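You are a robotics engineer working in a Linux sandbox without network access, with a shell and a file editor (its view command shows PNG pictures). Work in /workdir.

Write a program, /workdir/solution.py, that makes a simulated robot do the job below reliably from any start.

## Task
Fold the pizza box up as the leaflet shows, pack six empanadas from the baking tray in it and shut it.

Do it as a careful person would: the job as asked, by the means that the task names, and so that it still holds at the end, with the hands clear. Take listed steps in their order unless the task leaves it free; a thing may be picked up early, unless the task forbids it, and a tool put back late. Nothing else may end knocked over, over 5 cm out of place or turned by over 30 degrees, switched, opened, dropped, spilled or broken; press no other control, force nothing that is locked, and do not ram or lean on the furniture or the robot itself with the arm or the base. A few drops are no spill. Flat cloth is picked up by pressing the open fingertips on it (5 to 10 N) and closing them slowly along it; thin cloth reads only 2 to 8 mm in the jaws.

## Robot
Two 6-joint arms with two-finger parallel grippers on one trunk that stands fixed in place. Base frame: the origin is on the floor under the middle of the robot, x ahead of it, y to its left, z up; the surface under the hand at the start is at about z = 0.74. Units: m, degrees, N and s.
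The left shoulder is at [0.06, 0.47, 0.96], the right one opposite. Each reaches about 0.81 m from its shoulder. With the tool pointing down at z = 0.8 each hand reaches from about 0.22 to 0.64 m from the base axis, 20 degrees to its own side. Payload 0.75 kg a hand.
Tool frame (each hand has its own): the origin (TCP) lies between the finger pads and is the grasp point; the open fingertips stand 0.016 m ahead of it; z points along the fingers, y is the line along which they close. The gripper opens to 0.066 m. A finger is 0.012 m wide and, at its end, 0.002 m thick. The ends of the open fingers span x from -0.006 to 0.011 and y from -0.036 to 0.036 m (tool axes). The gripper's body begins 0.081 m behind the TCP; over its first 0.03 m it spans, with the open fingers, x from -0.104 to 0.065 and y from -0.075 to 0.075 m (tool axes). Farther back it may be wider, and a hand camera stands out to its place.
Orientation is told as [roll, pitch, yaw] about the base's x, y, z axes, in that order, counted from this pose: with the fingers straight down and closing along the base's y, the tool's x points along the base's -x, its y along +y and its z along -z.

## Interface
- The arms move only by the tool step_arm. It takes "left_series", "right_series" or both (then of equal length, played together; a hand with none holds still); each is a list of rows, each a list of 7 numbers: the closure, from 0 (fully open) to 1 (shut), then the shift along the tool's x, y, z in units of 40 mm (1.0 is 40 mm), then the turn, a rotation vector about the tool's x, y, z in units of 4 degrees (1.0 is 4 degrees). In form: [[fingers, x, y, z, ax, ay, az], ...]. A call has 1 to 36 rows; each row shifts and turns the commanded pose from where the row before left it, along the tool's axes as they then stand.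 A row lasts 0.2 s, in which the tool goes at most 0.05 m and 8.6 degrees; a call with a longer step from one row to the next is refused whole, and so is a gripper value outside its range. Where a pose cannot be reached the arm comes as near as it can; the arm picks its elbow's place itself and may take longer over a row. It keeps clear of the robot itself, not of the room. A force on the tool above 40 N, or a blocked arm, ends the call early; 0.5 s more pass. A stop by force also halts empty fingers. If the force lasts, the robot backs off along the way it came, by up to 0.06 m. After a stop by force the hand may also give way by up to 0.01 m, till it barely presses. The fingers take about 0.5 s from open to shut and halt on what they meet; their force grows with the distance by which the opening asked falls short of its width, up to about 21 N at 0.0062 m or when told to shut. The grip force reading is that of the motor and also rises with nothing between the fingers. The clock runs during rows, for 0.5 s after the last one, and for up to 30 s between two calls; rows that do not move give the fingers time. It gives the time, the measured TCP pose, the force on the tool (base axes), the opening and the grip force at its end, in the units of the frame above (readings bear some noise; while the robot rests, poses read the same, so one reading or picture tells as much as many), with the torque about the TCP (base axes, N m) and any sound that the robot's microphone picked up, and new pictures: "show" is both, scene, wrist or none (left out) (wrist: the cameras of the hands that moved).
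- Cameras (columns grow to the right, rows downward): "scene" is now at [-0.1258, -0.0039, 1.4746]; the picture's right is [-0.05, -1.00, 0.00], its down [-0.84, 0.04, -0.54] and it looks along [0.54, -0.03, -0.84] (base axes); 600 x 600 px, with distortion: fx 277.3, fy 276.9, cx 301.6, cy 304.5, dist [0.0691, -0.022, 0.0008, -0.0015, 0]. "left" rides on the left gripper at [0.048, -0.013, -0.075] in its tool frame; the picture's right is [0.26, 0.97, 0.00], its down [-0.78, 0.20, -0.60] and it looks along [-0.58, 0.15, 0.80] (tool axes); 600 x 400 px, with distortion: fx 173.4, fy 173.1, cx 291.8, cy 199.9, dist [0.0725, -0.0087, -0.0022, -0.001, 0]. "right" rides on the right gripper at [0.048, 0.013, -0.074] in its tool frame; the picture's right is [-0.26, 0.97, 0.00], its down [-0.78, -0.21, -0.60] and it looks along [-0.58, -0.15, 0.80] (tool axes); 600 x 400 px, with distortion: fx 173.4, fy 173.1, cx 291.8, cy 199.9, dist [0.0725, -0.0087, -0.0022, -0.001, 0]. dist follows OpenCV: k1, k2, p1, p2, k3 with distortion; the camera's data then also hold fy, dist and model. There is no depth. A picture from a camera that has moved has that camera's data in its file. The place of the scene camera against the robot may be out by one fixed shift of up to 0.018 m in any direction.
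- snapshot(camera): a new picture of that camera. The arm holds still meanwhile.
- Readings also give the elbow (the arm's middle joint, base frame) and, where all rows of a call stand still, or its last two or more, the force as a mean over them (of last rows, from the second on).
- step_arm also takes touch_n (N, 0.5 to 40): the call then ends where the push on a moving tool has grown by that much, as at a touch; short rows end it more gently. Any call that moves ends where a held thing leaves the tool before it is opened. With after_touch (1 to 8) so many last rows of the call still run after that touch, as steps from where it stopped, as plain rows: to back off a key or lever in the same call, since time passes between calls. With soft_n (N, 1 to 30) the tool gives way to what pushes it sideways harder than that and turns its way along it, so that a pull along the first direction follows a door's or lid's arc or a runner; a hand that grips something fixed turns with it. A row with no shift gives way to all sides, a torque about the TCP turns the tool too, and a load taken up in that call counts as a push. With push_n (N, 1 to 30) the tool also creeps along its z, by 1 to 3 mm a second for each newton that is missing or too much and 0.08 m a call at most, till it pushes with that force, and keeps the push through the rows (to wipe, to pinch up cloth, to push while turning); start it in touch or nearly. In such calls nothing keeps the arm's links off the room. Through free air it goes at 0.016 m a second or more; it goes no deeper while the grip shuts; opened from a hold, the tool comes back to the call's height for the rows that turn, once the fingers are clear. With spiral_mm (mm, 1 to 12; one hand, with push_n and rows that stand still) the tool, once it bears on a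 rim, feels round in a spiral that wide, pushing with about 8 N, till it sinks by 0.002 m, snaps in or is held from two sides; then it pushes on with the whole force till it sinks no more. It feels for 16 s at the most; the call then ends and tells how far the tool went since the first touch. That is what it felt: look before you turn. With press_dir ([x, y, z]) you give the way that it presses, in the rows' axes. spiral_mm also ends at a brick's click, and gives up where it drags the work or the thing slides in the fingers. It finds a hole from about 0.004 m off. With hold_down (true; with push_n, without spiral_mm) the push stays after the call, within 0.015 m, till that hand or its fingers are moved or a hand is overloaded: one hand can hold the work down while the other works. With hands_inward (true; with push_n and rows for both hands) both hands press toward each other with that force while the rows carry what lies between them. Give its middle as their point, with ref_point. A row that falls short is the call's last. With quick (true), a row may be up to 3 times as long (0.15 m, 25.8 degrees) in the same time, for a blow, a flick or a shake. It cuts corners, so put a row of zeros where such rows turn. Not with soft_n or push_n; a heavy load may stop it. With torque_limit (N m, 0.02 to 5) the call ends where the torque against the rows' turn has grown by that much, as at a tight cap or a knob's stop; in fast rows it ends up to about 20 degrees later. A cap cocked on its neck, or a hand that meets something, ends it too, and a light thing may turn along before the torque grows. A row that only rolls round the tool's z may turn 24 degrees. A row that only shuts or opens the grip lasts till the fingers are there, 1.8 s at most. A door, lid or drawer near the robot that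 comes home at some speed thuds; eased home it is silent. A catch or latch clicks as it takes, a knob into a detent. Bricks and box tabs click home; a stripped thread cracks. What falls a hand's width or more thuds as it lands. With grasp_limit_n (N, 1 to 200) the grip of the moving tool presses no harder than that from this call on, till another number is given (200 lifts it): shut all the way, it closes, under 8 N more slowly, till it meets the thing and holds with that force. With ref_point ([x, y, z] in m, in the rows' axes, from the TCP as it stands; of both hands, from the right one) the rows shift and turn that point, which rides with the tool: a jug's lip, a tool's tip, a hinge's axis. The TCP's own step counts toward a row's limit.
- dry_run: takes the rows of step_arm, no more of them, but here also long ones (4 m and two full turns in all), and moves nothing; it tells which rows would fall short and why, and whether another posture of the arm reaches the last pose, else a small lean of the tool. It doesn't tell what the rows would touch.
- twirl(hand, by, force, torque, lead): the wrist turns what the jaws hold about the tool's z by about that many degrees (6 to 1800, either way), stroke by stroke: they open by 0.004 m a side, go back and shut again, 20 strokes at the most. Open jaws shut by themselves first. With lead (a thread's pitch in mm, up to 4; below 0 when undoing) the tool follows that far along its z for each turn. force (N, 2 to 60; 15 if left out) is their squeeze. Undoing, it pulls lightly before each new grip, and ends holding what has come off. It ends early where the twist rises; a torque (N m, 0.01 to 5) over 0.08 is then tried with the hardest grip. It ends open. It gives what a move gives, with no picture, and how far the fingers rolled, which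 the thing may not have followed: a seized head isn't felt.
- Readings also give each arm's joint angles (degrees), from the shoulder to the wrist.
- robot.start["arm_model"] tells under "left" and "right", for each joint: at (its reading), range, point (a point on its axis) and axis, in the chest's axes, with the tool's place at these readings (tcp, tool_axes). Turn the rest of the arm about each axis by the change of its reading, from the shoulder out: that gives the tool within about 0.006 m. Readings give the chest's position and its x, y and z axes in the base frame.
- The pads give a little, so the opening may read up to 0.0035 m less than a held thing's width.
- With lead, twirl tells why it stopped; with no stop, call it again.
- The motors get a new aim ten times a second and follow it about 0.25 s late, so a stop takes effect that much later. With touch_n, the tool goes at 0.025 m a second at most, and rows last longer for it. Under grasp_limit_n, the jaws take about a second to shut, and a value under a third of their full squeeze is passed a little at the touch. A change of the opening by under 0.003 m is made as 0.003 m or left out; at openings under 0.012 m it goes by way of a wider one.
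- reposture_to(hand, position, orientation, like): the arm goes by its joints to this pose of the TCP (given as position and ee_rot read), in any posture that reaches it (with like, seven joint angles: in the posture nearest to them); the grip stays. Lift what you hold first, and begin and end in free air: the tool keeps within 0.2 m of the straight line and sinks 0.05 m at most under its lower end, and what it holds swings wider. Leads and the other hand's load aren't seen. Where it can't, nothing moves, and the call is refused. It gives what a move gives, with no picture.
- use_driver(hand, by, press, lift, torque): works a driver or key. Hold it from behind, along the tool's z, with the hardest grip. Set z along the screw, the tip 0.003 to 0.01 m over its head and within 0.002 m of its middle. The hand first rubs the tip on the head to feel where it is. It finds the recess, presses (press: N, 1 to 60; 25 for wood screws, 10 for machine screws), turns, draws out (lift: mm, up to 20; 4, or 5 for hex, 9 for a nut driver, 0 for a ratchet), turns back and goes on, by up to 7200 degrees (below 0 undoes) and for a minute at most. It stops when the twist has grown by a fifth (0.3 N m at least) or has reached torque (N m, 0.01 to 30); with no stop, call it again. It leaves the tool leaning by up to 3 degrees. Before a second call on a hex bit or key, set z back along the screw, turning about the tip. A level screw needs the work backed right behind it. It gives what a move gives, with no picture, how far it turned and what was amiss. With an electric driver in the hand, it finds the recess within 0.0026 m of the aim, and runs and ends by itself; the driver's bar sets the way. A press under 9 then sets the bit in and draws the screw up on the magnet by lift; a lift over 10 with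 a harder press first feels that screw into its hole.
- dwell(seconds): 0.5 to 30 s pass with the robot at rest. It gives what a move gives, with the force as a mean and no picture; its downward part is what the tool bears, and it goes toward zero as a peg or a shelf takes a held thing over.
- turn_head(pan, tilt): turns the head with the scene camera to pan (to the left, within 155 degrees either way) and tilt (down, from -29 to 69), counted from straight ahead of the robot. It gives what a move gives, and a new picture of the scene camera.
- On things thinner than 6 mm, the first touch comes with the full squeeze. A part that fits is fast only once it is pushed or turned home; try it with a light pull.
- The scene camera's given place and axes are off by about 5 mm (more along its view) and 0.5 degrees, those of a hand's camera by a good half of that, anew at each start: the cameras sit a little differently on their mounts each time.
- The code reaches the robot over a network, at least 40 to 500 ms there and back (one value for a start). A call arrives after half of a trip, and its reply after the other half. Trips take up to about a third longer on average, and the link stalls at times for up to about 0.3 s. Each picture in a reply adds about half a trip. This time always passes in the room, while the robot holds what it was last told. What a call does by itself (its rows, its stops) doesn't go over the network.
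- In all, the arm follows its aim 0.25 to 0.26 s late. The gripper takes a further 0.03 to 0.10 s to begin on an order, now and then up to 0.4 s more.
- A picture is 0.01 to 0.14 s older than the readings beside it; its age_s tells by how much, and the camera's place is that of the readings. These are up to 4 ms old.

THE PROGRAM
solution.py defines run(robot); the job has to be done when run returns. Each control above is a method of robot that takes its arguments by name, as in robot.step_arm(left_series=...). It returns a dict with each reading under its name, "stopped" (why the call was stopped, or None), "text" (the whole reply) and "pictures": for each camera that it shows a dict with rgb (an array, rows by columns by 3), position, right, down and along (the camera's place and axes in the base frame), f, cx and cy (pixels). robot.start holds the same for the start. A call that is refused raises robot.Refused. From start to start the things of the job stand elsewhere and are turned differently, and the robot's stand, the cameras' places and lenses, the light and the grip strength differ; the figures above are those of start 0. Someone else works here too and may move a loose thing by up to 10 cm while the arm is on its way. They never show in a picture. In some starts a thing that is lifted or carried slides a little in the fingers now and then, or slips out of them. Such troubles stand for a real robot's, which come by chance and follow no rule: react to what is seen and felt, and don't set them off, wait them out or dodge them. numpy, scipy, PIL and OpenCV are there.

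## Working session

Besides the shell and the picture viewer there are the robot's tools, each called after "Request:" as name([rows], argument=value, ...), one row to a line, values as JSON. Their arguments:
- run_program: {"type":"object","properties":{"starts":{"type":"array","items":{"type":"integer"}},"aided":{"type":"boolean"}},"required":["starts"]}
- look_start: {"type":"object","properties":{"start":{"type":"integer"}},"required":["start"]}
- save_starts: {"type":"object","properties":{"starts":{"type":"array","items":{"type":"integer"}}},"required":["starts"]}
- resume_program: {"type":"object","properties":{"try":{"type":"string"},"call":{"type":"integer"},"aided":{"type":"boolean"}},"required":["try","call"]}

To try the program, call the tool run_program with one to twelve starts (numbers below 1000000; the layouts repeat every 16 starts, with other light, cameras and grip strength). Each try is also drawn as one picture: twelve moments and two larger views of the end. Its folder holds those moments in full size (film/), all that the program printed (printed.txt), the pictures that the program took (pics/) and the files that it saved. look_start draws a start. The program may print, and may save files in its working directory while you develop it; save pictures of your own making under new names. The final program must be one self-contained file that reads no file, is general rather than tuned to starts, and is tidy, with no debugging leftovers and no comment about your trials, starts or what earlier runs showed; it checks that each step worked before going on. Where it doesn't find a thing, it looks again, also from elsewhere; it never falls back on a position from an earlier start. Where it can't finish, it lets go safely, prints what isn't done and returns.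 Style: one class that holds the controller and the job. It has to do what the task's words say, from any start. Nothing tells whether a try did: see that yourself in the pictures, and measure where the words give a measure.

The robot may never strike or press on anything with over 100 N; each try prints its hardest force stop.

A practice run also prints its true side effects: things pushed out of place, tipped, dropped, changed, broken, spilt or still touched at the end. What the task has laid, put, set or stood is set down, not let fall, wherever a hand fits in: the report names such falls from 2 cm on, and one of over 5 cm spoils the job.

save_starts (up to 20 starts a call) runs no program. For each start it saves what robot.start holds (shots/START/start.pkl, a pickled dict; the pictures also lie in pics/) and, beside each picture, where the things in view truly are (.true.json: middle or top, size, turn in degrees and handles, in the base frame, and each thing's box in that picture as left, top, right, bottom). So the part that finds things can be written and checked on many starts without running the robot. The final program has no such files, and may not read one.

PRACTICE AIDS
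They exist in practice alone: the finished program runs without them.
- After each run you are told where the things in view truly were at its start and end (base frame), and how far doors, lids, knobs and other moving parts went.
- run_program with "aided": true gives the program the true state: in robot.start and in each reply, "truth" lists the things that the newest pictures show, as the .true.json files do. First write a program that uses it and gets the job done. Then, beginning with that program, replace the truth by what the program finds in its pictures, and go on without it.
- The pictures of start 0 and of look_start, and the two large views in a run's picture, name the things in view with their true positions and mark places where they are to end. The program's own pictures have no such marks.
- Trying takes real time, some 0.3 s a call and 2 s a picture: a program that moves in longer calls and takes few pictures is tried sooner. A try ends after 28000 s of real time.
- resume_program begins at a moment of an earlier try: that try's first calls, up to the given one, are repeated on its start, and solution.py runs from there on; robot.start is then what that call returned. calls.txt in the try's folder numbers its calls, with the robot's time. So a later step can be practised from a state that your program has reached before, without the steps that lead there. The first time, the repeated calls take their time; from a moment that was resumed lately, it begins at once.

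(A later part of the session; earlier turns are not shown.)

```bash
cd /workdir; cat src/e_fold.py dev/dbg.py dev/t.py dev/st.py dev/t5.py
```

```text
    # ---- creasing with one hand: one finger pins the card inside the crease, the other turns the panel up
    def hinge(self, name, along):
        """A place on a crease that lies on the table, the way out, the panel's width, the inner finger and the tool's lean."""
        B, i = self.box()[1], NAMES.index(name)
        out = np.cross(Z, AXIS[i])
        across = B @ (Y if abs(out[1]) > 0.5 else -X)
        K, n = self.spot(*(abs(out) * CREASE[i] + abs(AXIS[i]) * along)), B @ out
        length = (PANELS['inner' if name == 'top' else name][1] @ out).max() - CREASE[i] @ out
        return K, n, length, -np.sign(n @ across), lambda a: rot(np.cross(n, Z), a) @ tool(-Z, across)

    def bear(self, h, P, R, t, force, aside=0, **options):
        """A move that keeps the tool point t pressed on P with about that force."""
        for _ in range(2):
            if self.go(h, at(P, R, t), load=(Z * self.push + aside, t), **options) or 'left the tool' not in self.now['stopped']:
                break
        self.push = np.clip(self.push + 0.4 * (force - self.force(h)[2]), 0.4 * force, 1.25 * force)
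        P[2] = self.point(h, t)[2]

    def away(self, h, side, lean):
        t, R = tip(side, self.width(h)), self.aim[h][1]
        P, wide = self.point(h, t), tip(side, WIDE)
        self.go(h, at(P + Z * 0.003, R, t), rows=3)
        self.go(h, at(P + Z * 0.01, R, wide), jaws=[WIDE], step=0.004, rows=3)
        self.go(h, at(P + Z * 0.07, lean(0), wide))

    def lift(self, h, name, along, force):
        """Starts a crease: the outer pad takes the cut edge up by friction."""
        K, n, length, side, lean = self.hinge(name, along)
        inner, outer, E, level = tip(side, WIDE), tip(-side, WIDE), K + n * (length + 0.004), -2.3
        self.go(h, at(E + Z * 0.01, lean(-7), outer), jaws=WIDE)
        self.settle(h, tries=2)
        self.go(h, at(E - Z * 0.001, lean(-7), outer), load=(Z * 3, outer), step=0.004)
        E = np.r_[E[:2], self.point(h, outer)[2]] - n * 0.007
        self.go(h, at(E, lean(-7), outer), load=(Z * 2, outer), step=0.003)
        P = E - n * WIDE + Z * CARD
        self.go(h, at(P, lean(level - 0.3), inner), load=(Z * 10, inner * [1, 0.3, 1]), turn=1.5)
        P, self.push = self.point(h, inner), force - 5
        self.bear(h, P, lean(level), inner, force, rows=2)
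        for _ in range(3):
            w = self.width(h) - 0.002
            self.bear(h, P, lean(level), tip(side, w), force, n * 6, jaws=w - 0.004, rows=2)
            if self.width(h) > w - 0.002:
                break
        d, reached = max(self.width(h) - length, 0.004), 0
        self.note('d%.0f' % (d * 1000))
        for a, squeeze in ((2, 6), (5, 7), (9, 8), (13, 8), (18, 8), (24, 8), (31, 7), (38, 7), (45, 7)):
            w = d * np.cos(np.radians(a)) + np.sqrt(length ** 2 - (d * np.sin(np.radians(a))) ** 2)
            P -= n * 0.001
            self.bear(h, P, lean(level + a), tip(side, w), force, n * 9, jaws=w - squeeze / 1000, turn=2, rows=2)
            self.trail(h, a, w, P, n, side)
            if self.width(h) < w - squeeze / 1000 + 0.001:
                break
            reached = a
        self.probe(h, name)
        self.away(h, side, lean)
        return reached * 1.25

    def bend(self, h, name, along, top):
        """Takes a started crease further, the hand leaning over with the panel's edge."""
        K, n, length, side, lean = self.hinge(name, along)
        start = self.angle(name)
        force, aside, first = np.interp(start, [10, 40], [24, 20]), np.interp(start, [10, 40], [3, 1]), min(0, start / 7.5 - 2.7)
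        d = min(length * 0.92, WIDE - 0.004 - rim(length, 0, start, 0)[0])
        w = min(WIDE, rim(length, d, start, 0)[0] + 0.007)
        P = self.pin(h, K - n * d, lean(first), tip(side, w), length * np.sin(np.radians(start)), force)
        d = (K - P) @ n
        up = rim(length, d, start, first)[1]
        for a in (first, 6, 15, 25, 35, 45):
            angles = np.arange(a - 5, a + 90, 0.25)
            angle = min(top, angles[np.argmin([abs(rim(length, d, b, a)[1] - up) for b in angles])])
            w, squeeze = span(length, d, angle, a), np.interp(angle - a, [10, 20, 35, 60], [0.008, 0.0065, 0.004, 0.002])
            self.bear(h, P, lean(a), tip(side, w), force, n * aside, jaws=[w - squeeze], turn=2.5, rows=3)
        while 90 < angle < top and rim(length, d, min(top, angle + 12), 45)[0] > 0.002:
            angle = min(top, angle + 12)
            w = span(length, d, angle, 45)
            self.bear(h, P, lean(45), tip(side, w), force, jaws=[max(0, w - 0.003)], rows=3)
        self.trail(h, angle, w, P, n, side)
        self.probe(h, name)
        self.away(h, side, lean)
        return angle

    def flatten(self, h, name, along, top):
        """Lays a standing panel over inward, so that it springs back to upright."""
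        K, n, length, side, lean = self.hinge(name, along)
        start = self.angle(name)
        d = min(length + 0.003, WIDE - 0.004 - rim(length, 0, start, 0)[0])
        P = self.pin(h, K - n * d, lean(0), tip(side, WIDE), length, 22)
        d = (K - P) @ n
        for angle in np.r_[start + 3, np.arange(100, top - 5, 15), top]:
            u, v = rim(min(length - 0.012, d - 0.008), d, angle, 0)
            v = max(v + 0.001, 0.001)
            a = min(38, np.degrees(np.arctan2(v, u))) if angle > 90 else 20
            w = max(np.hypot(u, v), span(length, d, angle, a)) if angle < 90 + a else np.hypot(u, v)
            self.bear(h, P, lean(a), tip(side, w), 22, jaws=[min(WIDE, w - 0.001)],
                      turn=3, rows=2)
            self.trail(h, angle, w, P, n, side)
        self.probe(h, name)
        self.away(h, side, lean)
        return top

    def pin(self, h, P, R, t, clear, force):
        """Sets the inner fingertip down on the card at P and presses; gives where it has come to stand."""
        self.go(h, at(P + Z * max(0.012, clear + 0.008), R, t), jaws=2 * abs(t[1]))
        self.settle(h, tries=2)
        self.go(h, at(P + Z * 0.008, R, t), at(P + Z * 0.002, R, t), load=(Z * 5, t), step=0.006)
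        P, self.push = self.point(h, t), force - 4
        self.bear(h, P, R, t, force, rows=2)
        return P

    def drag(self, h, where, goal, across):
        """Slides the box over the table to (x, y, yaw) with two fingertips pressed on it."""
        pose = lambda z: at(self.spot(*where, z), tool(-Z, self.box()[1] @ across))
        self.over(h, pose(0.015), jaws=0.05)
        self.go(h, pose(0.01), pose(0.002), load=(Z * 18, tip()), step=0.003)
        self.show('drag', h)
        P, R = self.point(h, tip()), self.aim[h][1]
        turn = spin(2, goal[2] - self.x[2])
        Q = np.r_[goal[:2], 0] + turn @ (P - np.r_[self.x[:2], 0])
        self.go(h, at(Q, turn @ R), load=(Z * 18 + unit(Q - P) * 6, tip()), step=0.008, turn=2)
        self.show('dragged', h)
        self.x[:3] = goal
        self.rise(h, 0.83)

    def crease(self, h, name, along, want, home, slack):
        """Folds a panel up until it stays at about that angle by itself; the box may stray from home by slack."""
        def above():
            K, n, length, side, lean = self.hinge(name, along)
            return at(K + n * (length - 0.03) + Z * 0.075, lean(0))
        moved, top, force = None, 12 + want / 0.6, 26
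        for _ in range(16):
            self.hover(h, above, moved, jaws=WIDE)
            start, moved, off = self.angle(name), None, self.x[:3] - home
            if start > want - 3:
                return
            if (abs(off - np.array(slack) / 2) > np.abs(slack) / 2 + [0.012, 0.015, 0.1]).any():
                self.drag(h, (0, np.clip(above()[0][1] - self.x[1], -0.27, 0.05)), home, self.box()[1].T @ self.aim[h][1][:, 1])
                continue
            if start < 8:
                most, force = self.lift(h, name, along, force), min(force + 2, 30)
            elif start < 74:
                most = self.bend(h, name, along, min(top, 149))
            else:
                most, top = self.flatten(h, name, along, top), min(top + 6, 174)
            self.x[ANGLE[name]] = np.radians(max(start, 0.6 * (most - 12)))
            moved = {name: (max(0, start - 10), min(110, self.angle(name) + 25))}
        raise GiveUp(f'a crease does not fold: {name}')


import pickle, json
TRUTH={'front':'front wall','top':'wall top','inner':'inner wall','back':'back wall','lid':'lid','flap':'lid flap'}
for _s,_n in ((1,'left '),(-1,'right ')):
    for _a,_b in (('side','side'),('front ear','front ear'),('back ear','back ear'),('wing','lid wing')): TRUTH[_a,_s]=_n+_b
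SHORT={k:(k if isinstance(k,str) else ''.join(w[0] for w in k[0].split())+'+-'[k[1]<0]) for k in TRUTH}
_match=match; LAST={}
def match(*a,**k):
    r=_match(*a,**k); LAST['share']=r[2]; LAST['n']=LAST.get('n',0)+1; return r
class Dev(Job):
    def __init__(s,robot,state=None):
        Job.__init__(s,robot); s.seen={}; s.looks=[]; s.count={}; s.buf=[]; s.gauge=np.zeros(2); s.states={}; s.logf=open('log.txt','w'); s.calls=0
        if state:
            for k,v in state.items(): setattr(s,k,np.array(v) if isinstance(v,list) else v)
            for h in SIDE: s.resync(h)
            for h in SIDE: s.reposture(h,s.pose(h)[0]+Z*0.003,s.pose(h)[1])
    def log(s,*a): print(*a,file=s.logf,flush=True)
    def note(s,t): s.buf.append(t)
    def mark(s,name):
        s.states[name]=dict(time=s.now['time'],x=s.x.tolist(),gauge=s.gauge.tolist(),**{k:np.array(getattr(s,k)).tolist() for k in ('food',) if hasattr(s,k)}); json.dump(s.states,open('states.json','w')); s.log('== %s t=%.1f'%(name,s.now['time']))
    def play(s,plans,**k):
        ok=Job.play(s,plans,**k)
        ex=[l for l in s.now['text'].split('\n') if not l.startswith(('time','left_','right_','chest','head','stops so far','left joints','right joints'))]
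        if ex: s.note('>>%s'%[e[:300] if 'reach' in e else 'slip' if 'left the tool' in e else 'FORCE' if 'passed its' in e else e[:70] for e in ex])
        return ok
    def view(s,name):
        v=Job.view(s,name); s.count[name]=s.count.get(name,0)+1
        for x in s.now.get('truth',[]): s.seen[x['name']]=dict(x,t=s.now['time'])
        s.vs=getattr(s,'vs',[])[-3:]+[dict(name=name,pose=s.read(name) if name in SIDE else None,pic={k:(cv2.imencode('.png',a)[1] if k=='rgb' else a) for k,a in s.now['pictures'][name].items()},truth=s.now.get('truth'))]
        return v
    def ang(s,n): return s.seen.get('pizza box '+TRUTH[n],{'now':0})['now']
    def survey(s):
        Job.survey(s)
        if 'pizza box' in s.seen: s.gauge=s.x[:2]-s.seen['pizza box']['centre'][:2]
        s.log('survey',(s.gauge*1000).round(1),*[np.degrees(s.x[OFFSET[h]]).round(1) for h in SIDE],*[(s.x[MOUNT[h]][:3]*1000).round(1) for h in MOUNT],round(s.x[3]*1000,1))
    def look(s,*hands,moved=None):
        x0=s.x.copy(); LAST['n']=0; ok=Job.look(s,*hands,moved=moved); b=s.seen.get('pizza box')
        with open('looks.pkl','ab') as f: pickle.dump(dict(x0=x0,x=s.x.copy(),moved=moved,views=s.vs[-1-len(hands):],seen=dict(s.seen),gauge=s.gauge),f)
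        s.looks.append(0)
        if s.buf: s.log('   ',' '.join(s.buf)); s.buf=[]
        an=' '.join('%s=%.0f'%(SHORT[n],s.angle(n))+('[%.0f]'%s.ang(n) if b else '') for n in ANGLE if n in (moved or {}) or b and abs(s.angle(n)-s.ang(n))>4)
        s.log('L%d t%.0f %s%.2f%s (%.0f %.0f %.1f)'%(len(s.looks)-1,s.now['time'],''.join(h[0] for h in hands),LAST['share'],'*'*(LAST['n']-1),*s.x[:2]*1000,np.degrees(s.x[2])),'e(%.0f %.0f %.0f)'%(*(s.x[:2]-s.gauge-b['centre'][:2])*1000,(np.degrees(s.x[2])-b['yaw'])%360-180) if b else '',an)
        return ok
    def trail(s,h,a,w,P,n,side):
        s.note('%d:%.0f/%.0f/%.0f,%.0f/%.0f'%(a,(s.width(h)-w)*1000,s.now[h+'_grip_force'],s.force(h)[2],s.force(h)@n,(s.point(h,tip(side,s.width(h)))-P)@n*1000))
    def probe(s,h,name):
        r=s.robot.snapshot(camera=h); T={x['name']:x for x in r.get('truth',[])}; t=T.get('pizza box '+TRUTH[name]); b=T.get('pizza box')
        s.note('[%s %s]'%(t and t['now'],b and ((b['centre'][:2]+s.gauge-s.x[:2])*1000).round()))
    def show(s,tag,h,side=0):
        t=tip(side,s.width(h)); f=lambda v:'(%s)'%' '.join('%.0f'%x for x in v); c,B=s.box()
        s.log('   ',tag,h[0],'tip',f((s.point(h,t)-c)@B*1000),'err',f((s.point(h,t)-s.aim[h][0]-s.aim[h][1]@t)*1000),'F',f(s.force(h)),'w%.1f/%.0f g%.0f'%(s.width(h)*1000,s.jaws[h]*1000,s.now[h+'_grip_force']),*s.buf); s.buf=[]
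STATE=None
def run(robot):
    s=Dev(robot,STATE); h='right'
    try:
        if not STATE: s.survey(); s.mark('survey')
        s.crease(h,('side',-1),-0.07,89,np.array([0.412,-0.11,0]),(0.05,-0.03,0)); s.crease(h,('side',1),-0.07,89,np.array([0.40,-0.11,0]),(-0.05,-0.03,0)); s.park(h); s.mark('sides')
    except GiveUp as e: s.log('GIVEUP',e)
    finally: s.log(*s.buf)
import sys,pickle,time,json,glob
from PIL import Image
exec(open('/workdir/src/a_head.py').read()+open('/workdir/src/b_see.py').read())
np.set_printoptions(precision=2,suppress=True,linewidth=180)
def draw(view,x,sc=1):
    im=cv2.resize(view['rgb'],None,fx=sc,fy=sc,interpolation=cv2.INTER_CUBIC); e=trace(view,x,2)
    if e:
        for u,s,c,n,al in zip(e['uv'],e['strength'][:,2:7].max(1),e['clear'][:,4],e['normal'],e['weight']):
            col=(0,0,255) if not c else (0,200,0) if s>0.45 else (255,0,0)
            p=lambda u:tuple(int(round(a*16)) for a in (u+0.5)*sc-0.5)
            cv2.circle(im,p(u),14,col,-1,cv2.LINE_AA,4)
    return im if view['name']=='scene' else im[::-1,::-1]
def sheet(ims,cols=2,out='/workdir/pics/a.png'):
    h,w=max(i.shape[0] for i in ims),max(i.shape[1] for i in ims); W=np.zeros((h*((len(ims)+cols-1)//cols),w*cols,3),np.uint8)
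    for k,i in enumerate(ims): W[k//cols*h:k//cols*h+i.shape[0],k%cols*w:k%cols*w+i.shape[1]]=i
    Image.fromarray(W).save(out)
def rootof(C):
    w,V=np.linalg.eigh(C); k=w>1e-12; return V[:,k]*np.sqrt(w[k])
TRUTH={'front':'front wall','top':'wall top','inner':'inner wall','back':'back wall','lid':'lid','flap':'lid flap'}
for _s,_n in ((1,'left '),(-1,'right ')):
    for _a,_b in (('side','side'),('front ear','front ear'),('back ear','back ear'),('wing','lid wing')): TRUTH[_a,_s]=_n+_b
def looks(run):
    out=[]
    with open(f'/workdir/runs/{run}/looks.pkl','rb') as f:
        while True:
            try: out.append(pickle.load(f))
            except EOFError: return out
def views(L): return [prepare(v['name'],dict(v['pic'],rgb=cv2.imdecode(v['pic']['rgb'],-1)),v['pose']) for v in L['views']]
def true(L):
    x=L['x'].copy(); b=L['seen']['pizza box']; x[:2]=b['centre'][:2]+L['gauge']
    for n,k in ANGLE.items(): x[k]=np.radians(L['seen'].get('pizza box '+TRUTH[n],{'now':0})['now'])
    return x
from st import *
def relook(L,x0,V):
    spread=np.r_[0.012,0.012,0.04,0,np.where(x0[4:18]>0.1,0.03,0),np.zeros(48)]
    return match(V,x0,np.diag(spread**2),L['moved'])
if __name__=='__main__':
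  for run in sys.argv[1:]:
    out=[]; t0=time.time()
    for i,L in enumerate(looks(run)):
        xt=true(L)
        if not L['moved'] or xt[4:18].min()<-0.15: continue
        x0=L['x0'].copy(); n=list(L['moved'])[0]; k=ANGLE[n]; x0[4:18]=np.maximum(xt[4:18],0); x0[k]=L['x0'][k]
        x,_,sh=relook(L,x0,views(L)); out.append('%d:%.0f%+.0f(%.0f,%.0f)'%(i,np.degrees(xt[k]),np.degrees(x[k]-xt[k]),*(x[:2]-xt[:2])*1000))
    print(run,'%.1fs'%((time.time()-t0)/len(out)),' '.join(out))
```

```bash
cd /workdir; cat dev/two.py dev/lid.py dev/t_shut.py dev/t_roll.py; sed -n 95,221p dev/core.py
```

```text
def leaning(h,p,least=0):
    v=(p-shoulder(h))*[1,1,0]; u=unit(v)
    a=max(np.radians(least),np.arcsin(np.clip((np.linalg.norm(v)-0.535)/0.2156,0,0.75)))
    return tool(u*np.sin(a)-Z*np.cos(a),np.cross(Z,u))
def hold(s,h,spot,F=15,least=20):
    c,B=s.box(); P=c+B@np.array(spot,float); R=leaning(h,P,least); t=np.array([0.011,0,0.016])
    over(s,h,at(P+Z*0.02,R,t),jaws=0.03); s.settle(h,tries=1)
    s.go(h,at(P+Z*0.002,R,t),load=(Z*4,t),step=0.006); P=s.point(h,t)
    s.go(h,at(P,R,t),load=(Z*F,t),rows=3); s.show('hold',h)
def rise(s,h,z=0.88,jaws=None):
    p,R=s.aim[h]; s.go(h,(p+Z*0.004,R),(np.r_[p[:2],z],R),jaws=jaws)
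def park(s,h):
    rise(s,h); p=np.array([0.33,-0.3*SIDE[h]-0.08,0.92]); s.go(h,(p,leaning(h,p)),step=0.04,turn=8)
def ear(s,h,sx,sy,name,top=150):
    s.snap(h,'scene'); c,B=s.box(); K=c+B@np.array([sx*0.1065,sy*0.1085,0.049]); t=np.array([0.0025,0,-0.004])
    def pt(a):
        a=np.radians(a); e=np.cos(a)*sy*Y-np.sin(a)*sx*X; m=-np.sin(a)*sy*Y-np.cos(a)*sx*X
        return K+B@(0.036*e-0.011*m)
    A=np.r_[np.arange(min(s.ang(name),60)-25,top,12),top]; P=[pt(a) for a in A]
    R=leaning(h,max(P,key=lambda p:np.linalg.norm((p-shoulder(h))[:2])),8)
    over(s,h,at(P[0],R,t),jaws=0.0); s.settle(h,tries=1)
    s.go(h,*[at(p,R,t) for p in P]); s.settle(h,tries=1); s.show('ear',h,0,[h])
    s.go(h,*[at(pt(a),R,t) for a in (top-20,top-40,top-60,top-75)]); rise(s,h,0.85); s.show('ear done',h,0,[h,'scene'])
def chain(s,h,x=-0.02):
    s.snap(h,'scene'); c,B=s.box(); n=B@Y; ax=np.cross(n,Z); side=-1
    RR=lambda a: rot(ax,a)@tool(-Z,-n*side)
    O=tip(-side,WIDE); K=c+B@np.array([x,0.111,0.0015]); E=K+n*0.112
    dirn=lambda a: n*np.cos(np.radians(a))+Z*np.sin(np.radians(a))
    over(s,h,at(E+Z*0.012,RR(-40),O),jaws=WIDE); s.settle(h,tries=2)
    s.go(h,at(E-Z*0.001,RR(-40),O),load=(Z*2,O),step=0.004); E[2]=s.point(h,O)[2]; s.show('down',h,-side)
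    s.go(h,at(E-n*0.020,RR(-40),O),load=(Z*2,O),step=0.003); s.show('under',h,-side,[h])
    for a in (8,18,30,45,60,75,90):
        s.go(h,*[at(K+dirn(b)*0.086+dirn(b-90)*0.002,RR(-40+b/6),O) for b in (a-5,a)],load=(dirn(a-90)*2,O),step=0.006); s.show('arc%d'%a,h,-side,[h])
    p,R=s.aim[h]; s.go(h,(p+n*0.03,R),(p+n*0.07+Z*0.02,R)); s.show('back',h,0,[h,'scene'])
def roll(s,h,x=-0.02,deep=0.002):
    s.snap(h,'scene'); c,B=s.box(); n=B@Y; ax=np.cross(n,Z); side=-1
    RR=lambda a: rot(ax,a)@tool(-Z,-n*side)
    K=c+B@np.array([x,0.111,0.0015]); H=K+Z*0.049; dirn=lambda a: n*np.cos(np.radians(a))+Z*np.sin(np.radians(a))
    I=tip(side,WIDE); a0=min(60,s.ang('front wall'))-12
    first=[at(K+dirn(a)*0.088+dirn(a-90)*0.004,RR(-25),I) for a in np.linspace(a0,90,6)]
    over(s,h,(first[0][0]+n*0.03,first[0][1]),z=0.88,jaws=WIDE); s.go(h,*first,step=0.01); s.settle(h,tries=1)
    for a,r in ((120,0.042),(145,0.040),(160,0.038)):
        s.go(h,at(H+dirn(a)*r+dirn(a-90)*0.002,RR(-30),I),step=0.005,load=(dirn(a-90)*0.25/r,I))
    def to(dy,z,al,F,pre=0.001,show=True):
        P=H-n*dy+Z*z; w=(dy+0.0015)/np.cos(np.radians(al))
        for _ in range(2):
            if s.go(h,at(P,RR(al),tip(side,w)),jaws=[w-pre],rows=4,load=(Z*F+n*1,tip(side,w))): break
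        if show: s.show('in%d,%d F%d'%(dy*1000,z*1000,F),h,side,[h])
        return s.point(h,tip(side,s.width(h)))[2]-P[2]
    for a in ((0.036,0.012,-30,7),(0.026,0.008,-30,10),(0.020,0.005,-30,12),(0.020,deep,-30,13),(0.030,0.0,-25,9),(0.042,-0.002,-20,7),(0.048,-0.008,-12,6),(0.046,-0.018,-5,6)): to(*a,show=False)
    for a in ((0.042,-0.026,0,7),(0.036,-0.032,0,9),(0.031,-0.038,0,12),(0.029,-0.046,0,14)): to(*a)
    p,R=s.aim[h]
    s.go(h,(p,R),rows=3,load=(Z*2,tip())); s.show('eased',h,side,[h])
    for w in (0.024,0.018,0.012,0.006,0.002,0.002,0.002):
        s.go(h,(p+n*(0.03-max(0.009,min(w+0.008,s.width(h))))/2,R),jaws=[w],rows=5,load=(Z*1,tip())); s.show('sh%d'%(w*1000),h,side,[h])
    s.go(h,s.aim[h],rows=2); s.grip(h,0.04); rise(s,h); s.show('done',h,side,[h,'scene'])
def seat(s,h,F=28):
    s.snap(h,'scene'); c,B=s.box(); P=c+B@np.array([0,0.106,0.053]); R=tool(-Z,B@X); t=tip()
    over(s,h,at(P+Z*0.015,R),jaws=0.05); s.settle(h,tries=2)
    s.go(h,at(P,R),load=(Z*5,t),step=0.005); s.show('touch',h,0,[h]); P=s.point(h,t)
    for f in (12,20,F):
        s.go(h,at(P-Z*0.001,R),load=(Z*f,t),rows=3); s.show('press',h,0,[h])
    rise(s,h); s.show('done',h,0,[h,'scene'])
def clamp(s,h,sx,y=-0.085):
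    s.snap(h,'scene'); c,B=s.box(); P=c+B@np.array([sx*0.1065,y,0.018]); R=tool(-Z,-B@X); t=tip()
    over(s,h,at(P+Z*0.045,R),jaws=0.04); s.settle(h,tries=2); s.go(h,at(P,R)); s.settle(h,tries=1)
    s.grip(h,0); s.go(h,at(P,R),load=(Z*8,t),rows=2); s.show('clamp',h,0,[h])
def unclamp(s,h):
    s.go(h,s.aim[h],rows=2); s.grip(h,0.03); rise(s,h,0.86)
def lidpoint(c,B,back,lid,r,up=0.0,x=0.0):
    a,b=np.radians([back,back+lid])
    return c+B@np.array([x,-0.112-0.0505*np.cos(a)-r*np.cos(b)+up*np.sin(b),0.0015+0.0505*np.sin(a)+r*np.sin(b)+up*np.cos(b)])
def hoist(s,h,top=80,low=24):
    s.snap(h,'scene'); c,B=s.box(); n=-B@Y; ax=np.cross(n,Z); f=max(62,s.ang('lid flap'))
    def pose(b,lid):
        R=rot(ax,b+f-90); return at(lidpoint(c,B,b-lid,lid,0.2095)+R@Z*0.018,R@rot(n,np.interp(b,[45,75],[0,18]))@tool(-Z,-n))
    p,R=pose(0,0)
    over(s,h,(p-R[:,2]*0.04,R),jaws=0.04); s.settle(h,tries=2); s.go(h,(p,R)); s.settle(h,tries=1)
    s.grip(h,0,grasp_limit_n=10); s.show('grip',h,0,[h])
    s.go(h,*[pose(b,min(13,0.45*b)) for b in np.linspace(5,top,17)],step=0.012); s.show('up',h,0,[h,'scene'])
    s.go(h,*[pose(b,0) for b in np.arange(top-10,low-1,-4)],step=0.012); s.show('dn',h,0,[h])
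    s.grip(h,0.04); p,R=s.aim[h]; s.go(h,(p-R[:,2]*0.06,R)); s.show('free',h,0,[h,'scene'])
def shut(s,h,steps,r=0.18,first=True):
    c,B=s.box(); n=-B@Y; ax=np.cross(n,Z); t=tip()
    RR=lambda a: rot(ax,a)@tool(-Z,-n*1)
    def pose(b):
        lid=max(min(12,0.2*b),b-90); return at(lidpoint(c,B,b-lid,lid,np.interp(b,[110,140],[0.188,r]),-0.003),RR(-45))
    if first:
        P=lidpoint(c,B,0,0,0.26,0.03)
        over(s,h,at(P,RR(-45)),z=0.95,jaws=0.0); s.b=15; s.go(h,pose(15))
    for b in steps:
        s.go(h,*[pose(a) for a in np.linspace(s.b,b,int(abs(b-s.b)/4)+2)[1:]],step=0.012); s.b=b; s.show('lid%d'%b,h,0,['left','scene'])
def shift(s,h,goal,yaw=0):
    s.snap(h,'scene'); c,B=s.box(); k=np.array([0,0.107,0.022]); R=tool(-Z,B@Y); t=tip(); B2=rot(Z,yaw)
    over(s,h,at(c+B@k+Z*0.045,R),jaws=0.04); s.settle(h,tries=2); s.go(h,at(c+B@k,R)); s.settle(h,tries=1)
    s.grip(h,0,grasp_limit_n=200); s.go(h,at(np.r_[goal,TABLE]+B2@k,tool(-Z,B2@Y)),step=0.01,turn=2); s.settle(h,tries=1)
    s.grip(h,0.035); rise(s,h,0.85); s.show('shift',h,0,[h,'scene'])
def carry(s,h,e,spot,lean):
    c,B=s.box(); P=np.r_[e['centre'][:2],0.7475]; u=rot(Z,e['yaw'])@X
    if u@(P-shoulder(h))<0: u=-u
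    RR=lambda u: tool(u*np.sin(np.radians(lean))-Z*np.cos(np.radians(lean)),np.cross(Z,u))
    t=np.array([0.0,0,0.012]); R=RR(u); P+=Z*(0.002+0.007*np.sin(np.radians(lean)))
    over(s,h,at(P+Z*0.04,R,t),jaws=0.058); s.settle(h,tries=2); s.snap(h); s.go(h,at(P,R,t),step=0.012); s.settle(h,tries=1)
    s.grip(h,0,grasp_limit_n=4); s.show('got',h,0,[h])
    Q=c+B@np.array(spot)+Z*(P[2]-0.741); R2=RR(-B@Y)
    over(s,h,at(Q+Z*0.02,R2,t),z=0.87); s.settle(h,tries=1); s.go(h,at(Q,R2,t),step=0.008); s.settle(h,tries=1); s.show('set',h,0,[h])
    s.grip(h,s.width(h)+0.014); rise(s,h,0.87)
def flatten(s,h,K,n,L,side,name,top=168,F=20):
    s.snap(h,'scene'); th0=s.ang(name); c,B=s.box(); n=B@np.array(n,float); K=c+B@np.array(K,float); ax=np.cross(n,Z); log=[]
    RR=lambda a: rot(ax,a)@tool(-Z,-n*side)
    w=WIDE; I=tip(side,w); d=L+0.003; P=K-n*d; s.H=n*0
    over(s,h,at(P+Z*(L+0.008),RR(0),I),jaws=w); s.settle(h,tries=2)
    s.go(h,at(P+Z*0.008,RR(0),I),at(P+Z*0.002,RR(0),I),load=(Z*5,I),step=0.006)
    P=s.point(h,I); s.push=12; bear(s,h,P,RR(0),side,w,15,rows=2); d=(K-P)@n; r=L-0.012
    for th in np.r_[th0+3,np.arange(100,top-5,15),top]:
        u,v=edge(r,d,th,0); v=max(v+0.001,0.001); a=min(38,np.degrees(np.arctan2(v,u))) if th>90 else 20
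        wg=max(np.hypot(u,v),gap(L,d,th,a)) if th<90+a else np.hypot(u,v)
        bear(s,h,P,RR(a),side,wg,np.interp(th,[100,150],[15,F]),jaws=[min(WIDE,wg-0.001)],turn=3,rows=2); s.snap(h)
        log.append('%d:%.0f[%.0f] %.0f/%.0f/%.0f'%(a,th,s.ang(name),(s.width(h)-wg)*1000,s.now[h+'_grip_force'],s.force(h)[2]))
    away(s,h,P,side)
    s.go(h,at(P+Z*0.08,RR(0),tip(side,WIDE))); s.snap(h,'scene'); print(name,'d%.0f'%(d*1000),' '.join(log),'-> %.1f'%s.ang(name),np.round(s.box()[0][:2]*1000))
def unbend(s,h,to):
    s.snap(h,'scene'); c,B=s.box(); n=-B@Y; ax=np.cross(n,Z); K=lidpoint(c,B,0,0,0.211)
    pose=lambda a: at(K+rot(ax,a)@Z*0.02,rot(ax,a)@tool(-Z,-n))
    p=pose(0); over(s,h,(p[0]+Z*0.04,p[1]),jaws=0.04); s.settle(h,tries=2); s.go(h,p); s.grip(h,0,grasp_limit_n=200)
    s.go(h,pose(-20),pose(-40),pose(to-90)); s.show('unbend',h,0,[h]); s.go(h,pose(-30)); s.grip(h,0.04); p,R=s.aim[h]; s.go(h,(p-R[:,2]*0.05,R)); s.show('unbent',h,0,[h,'scene'])
def flappoint(c,B,lid,flap,d,out=0.002,back=89):
    a=np.radians(back+lid+flap)
    return lidpoint(c,B,back,lid,0.2095)+B@np.array([0,-d*np.cos(a)-out*np.sin(a),d*np.sin(a)-out*np.cos(a)])
def tuck(s,l,h):
    c,B=s.box(); n=B@Y; side=-1; ax=np.cross(n,Z)
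    RR=lambda a: rot(ax,-a)@tool(-Z,-n*side)
    top=lambda lid: lidpoint(c,B,90,lid,0.185,-0.002)
    def pose(lid,V):
        v=V-top(lid); w=np.linalg.norm(v)
        return at(top(lid),RR(np.degrees(np.arcsin(-v[2]/w))),tip(side,w)),w
    I=tip(side,WIDE); p0,R0=s.aim[l]; P=top(60)
    s.go(l,(p0+n*0.04+Z*0.01,R0),(p0+n*0.08+Z*0.12,R0),at(P+n*0.06+Z*0.03,RR(15),I),at(P+Z*0.02,RR(15),I),jaws=[0,0,WIDE,WIDE]); s.settle(l,tries=1); s.show('above',l,side,[l,'scene'])
    s.go(l,at(top(64),RR(15),I),step=0.008); s.show('on',l,side,[l,'scene'])
    Rr=tool(-Z*0.866+n*0.5,B@X); Q=c+B@np.array([0,-0.126,0.02]); p,R0=s.aim[h]
    s.go(h,(p-R0[:,2]*0.04,R0),at(Q-n*0.03+Z*0.10,Rr),at(Q-n*0.02,Rr),at(Q+n*0.004,Rr),jaws=0.05); s.show('back',h,0,[h,l,'scene'])
    for a,b,d in ((68,75,.03),(72,92,.028),(76,97,.026),(80,95,.025),(82,92,.022),(84,88,.017)):
        p,w=pose(a,flappoint(c,B,a,b,d,back=90)); s.go(l,p,jaws=[w],step=0.004,rows=3,load=(n*3+Z*(a>79)*3,tip(-side,w))); s.show('tuck%d,%d'%(a,b),l,side,[l,'scene'])
    for a,y in ((86,0.112),(87,0.135)):
        p,w=pose(a,c+B@np.array([0,y,0.056])); s.go(l,p,jaws=[min(w,WIDE)],rows=4,load=(Z*4,tip(side,w))); s.show('wide',l,side,[l,'scene'])
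    s.go(l,at(top(90),RR(12),I),jaws=[WIDE],step=0.004,load=(Z*8,I)); s.show('press',l,side,[l,h,'scene'])
    p,R=s.aim[h]; s.go(h,(p-n*0.03,R)); rise(s,h,0.85); s.show('right off',l,side,[l,h,'scene'])
    p,R=s.aim[l]; s.go(l,(p+Z*0.02,R),step=0.004); s.show('up',l,0,[l,h,'scene']); rise(s,l,0.95)
def run(robot):
    s=Dev(robot); h='right'; s.verbose=False; l='left'
    s.reposture('right',[0.38,-0.52,0.98],DOWN)
    s.reposture('left',[0.36,0.16,0.90],DOWN)
    s.show('start',h,0,['left','right','scene'])
    c,B=s.box(); P=c+B@np.array([0,0.116,0.03]); R=tool(-Z-B@Y,B@Y)
    s.go(l,at(P+B@Y*0.01+Z*0.08,R),at(P+B@Y*0.01,R),at(P,R),jaws=0.0); s.show('stop',l,0,[l])
    shut(s,h,[125,150],r=0.10)
    if s.ang('lid')<55: return
    tuck(s,l,h); robot.dwell(seconds=5); s.show('end',h,0,['left',h,'scene'])
def roll(s,h,x=-0.02,deep=0.002):
    s.snap(h,'scene'); c,B=s.box(); n=B@Y; ax=np.cross(n,Z); side=-1
    RR=lambda a: rot(ax,a)@tool(-Z,-n*side)
    K=c+B@np.array([x,0.111,0.0015]); H=K+Z*0.049; dirn=lambda a: n*np.cos(np.radians(a))+Z*np.sin(np.radians(a))
    I=tip(side,WIDE); a0=min(60,s.ang('front wall'))-12
    first=[at(K+dirn(a)*0.088+dirn(a-90)*0.004,RR(-25),I) for a in np.linspace(a0,90,6)]
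    over(s,h,(first[0][0]+n*0.03,first[0][1]),z=0.88,jaws=WIDE); s.go(h,*first,step=0.01); s.settle(h,tries=1)
    for a,r in ((120,0.042),(145,0.040),(160,0.038)):
        s.go(h,at(H+dirn(a)*r+dirn(a-90)*0.002,RR(-30),I),step=0.005,load=(dirn(a-90)*0.25/r,I))
    def to(dy,z,al,F,pre=0.001,show=True):
        P=H-n*dy+Z*z; w=(dy+0.0015)/np.cos(np.radians(al))
        for _ in range(2):
            if s.go(h,at(P,RR(al),tip(side,w)),jaws=[w-pre],rows=4,load=(Z*F+n*1,tip(side,w))): break
        if show: s.show('in%d,%d F%d'%(dy*1000,z*1000,F),h,side,[h])
        return s.point(h,tip(side,s.width(h)))[2]-P[2]
    for a in ((0.036,0.012,-30,7),(0.026,0.008,-30,10),(0.020,0.005,-30,12),(0.020,deep,-30,13),(0.030,0.0,-25,9),(0.042,-0.002,-20,7),(0.048,-0.008,-12,6),(0.046,-0.018,-5,6)): to(*a,show=False)
    for a in ((0.042,-0.026,0,7),(0.036,-0.032,0,9),(0.031,-0.038,0,12),(0.029,-0.046,0,14)): to(*a)
    p,R=s.aim[h]
    s.go(h,(p,R),rows=3,load=(Z*2,tip())); s.show('eased',h,side,[h])
    for w in (0.024,0.018,0.012,0.006,0.002,0.002,0.002):
        s.go(h,(p+n*(0.03-max(0.009,min(w+0.008,s.width(h))))/2,R),jaws=[w],rows=5,load=(Z*1,tip())); s.show('sh%d'%(w*1000),h,side,[h])
    s.go(h,s.aim[h],rows=2); s.grip(h,0.04); rise(s,h); s.show('done',h,side,[h,'scene'])
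def run(robot):
    s=Dev(robot); h='left'; s.verbose=False
    s.jaws['right']=0.03
    s.reposture(h,s.pose(h)[0]+[0,0.02,0.02],s.pose(h)[1])
    s.load['right']=(Z*15,tip()); roll(s,'left')

def tool(z, y):
    z = unit(z)
    y = unit(y - z * (y @ z))
    return np.c_[np.cross(y, z), y, z]


class GiveUp(Exception):
    pass


class Job:
    def __init__(self, robot):
        self.robot, self.now = robot, robot.start
        self.off = {h: np.zeros(6) for h in SIDE}
        self.jaws = {h: self.now[h + '_opening'] for h in SIDE}
        self.cmd = {h: self.read(h) for h in SIDE}
        self.aim, self.way, self.bias, self.load = {}, {}, {}, {}
        for h in SIDE:
            self.resync(h)

    # ---- arms
    def read(self, h):
        return (np.array(self.now[h + '_position']),
                Rot.from_euler('xyz', self.now[h + '_ee_rot'], degrees=True).as_matrix() @ DOWN)

    def joints(self, h):
        a, s = np.radians(self.now[h + '_joint angles']), SIDE[h]
        q = ik(h, *self.read(h))
        if q is None:
            q = np.array([s * a[0], a[1], a[3] - np.pi / 2, s * a[4], a[5], s * a[6]])
        return q + self.off[h]

    def pose(self, h):
        return fk(h, self.joints(h))

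    def point(self, h, t):
        p, R = self.pose(h)
        return p + R @ t

    def width(self, h):
        return self.now[h + '_opening']

    def force(self, h):
        return np.array(self.now[h + '_wrist_force'])

    def resync(self, h):
        q = self.joints(h)
        give, asked = yielding(h, q), ik(h, *self.cmd[h])
        self.aim[h], self.bias[h], self.load[h] = fk(h, q), np.zeros(6), (np.zeros(3), tip())
        self.way[h] = np.zeros(6) if asked is None else np.clip(
            (asked + self.off[h] + give - q) / (PLAY + 0.4 * abs(give)), -1, 1)

    def reposture(self, h, p, R):
        q, s = ik(h, np.array(p, float), R) - self.off[h], SIDE[h]
        p, R = fk(h, q)
        like = np.degrees([s * q[0], q[1], 0, q[2] + np.pi / 2, s * q[3], q[4], s * q[5]])
        self.now = self.robot.reposture_to(hand=h, position=p.tolist(), like=like.tolist(),
                                           orientation=Rot.from_matrix(R @ DOWN).as_euler('xyz', degrees=True).tolist())
        self.cmd[h] = p, R
        self.resync(h)

    def lay(self, h, poses, jaws=None, load=None, step=0.025, turn=6, rows=1):
        """Commanded poses and openings that bring the soft arm through the poses, bearing the load at the last."""
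        path, last = [], self.aim[h]
        jaws = np.broadcast_to(self.jaws[h] if jaws is None else jaws, len(poses))
        ramp, width = np.ndim(jaws.base) > 0, self.jaws[h]
        for pose, w in zip(poses, jaws):
            part = between(last, pose, step, turn, rows)
            path += zip(part, np.linspace(width if ramp else w, w, len(part) + 1)[1:])
            last, width = pose, w
        load, old = load or (np.zeros(3), self.load[h][1]), self.load[h]
        plan, q0, cmd = [], ik(h, *self.aim[h]), self.cmd[h]
        for i, (pose, w) in enumerate(path):
            q, f = ik(h, *pose), (i + 1) / len(path)
            if q is None:
                raise GiveUp('a place is out of reach')
            self.way[h], q0 = np.clip(self.way[h] + (q - q0) / np.radians(0.25), -1, 1), q
            give = yielding(h, q, (old[0] + (load[0] - old[0]) * f, old[1] + (load[1] - old[1]) * f))
            nxt = fk(h, q - self.off[h] - give + (PLAY + 0.4 * abs(give)) * self.way[h] + self.bias[h])
            plan += [(c, w) for c in between(cmd, nxt, 0.048, 8.4)]
            cmd = nxt
        self.aim[h], self.load[h] = last, load
        return plan

    def play(self, plans, **options):
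        n = max(map(len, plans.values()))
        for i in range(0, n, 36):
            series, past = {}, {}
            for h, plan in plans.items():
                (p, R), rows = self.cmd[h], []
                past[h] = [(self.cmd[h], self.jaws[h])] + (plan + [plan[-1]] * n)[i:min(n, i + 36)]
                for (p2, R2), w in past[h][1:]:
                    turn = np.degrees(Rot.from_matrix(R.T @ R2).as_rotvec())
                    rows.append(np.r_[np.clip(1 - w / WIDE, 0, 1), R.T @ (p2 - p) / 0.04, turn / 4].tolist())
                    p, R = p2, R2
                series[h + '_series'], (self.cmd[h], self.jaws[h]) = rows, past[h][-1]
            self.now = self.robot.step_arm(**series, **options)
            why = self.now['stopped']
            if why:
                row = re.search(r'row (\d+)', why)
                for h in plans:
                    k = min(int(row[1]), len(past[h]) - 1) if row else 1
                    (a, _), (b, R) = past[h][k - 1][0], past[h][k][0]
                    along = (self.read(h)[0] - a) @ (b - a) / max((b - a) @ (b - a), 1e-12)
                    self.cmd[h] = self.read(h) if 'measured one' in why or not row else (a + (b - a) * along, R)
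                    self.jaws[h] = past[h][k][1]
                    self.resync(h)
                return False
        return True

    def go(self, h, *poses, jaws=None, load=None, step=0.025, turn=6, rows=1, **options):
        return self.play({h: self.lay(h, poses, jaws, load, step, turn, rows)}, **options)

    def grip(self, h, width, **options):
        return self.play({h: [(self.cmd[h], width)]}, **options)

    def settle(self, h, within=0.001, tries=3):
        """Takes out what the joints' friction has left between the pose aimed at and the one read."""
        for _ in range(tries):
            if np.linalg.norm(self.aim[h][0] - self.pose(h)[0]) < within:
                return
            error = ik(h, *self.aim[h]) - self.joints(h)
            large = abs(error) > np.radians([0.08, 0.08, 0.1, 0.2, 0.2, 0.4])
            self.bias[h] += np.where(large, 0.8 * error, 0)
            self.way[h] = np.where(large, np.sign(error), self.way[h])
            self.go(h, self.aim[h], load=self.load[h])
```

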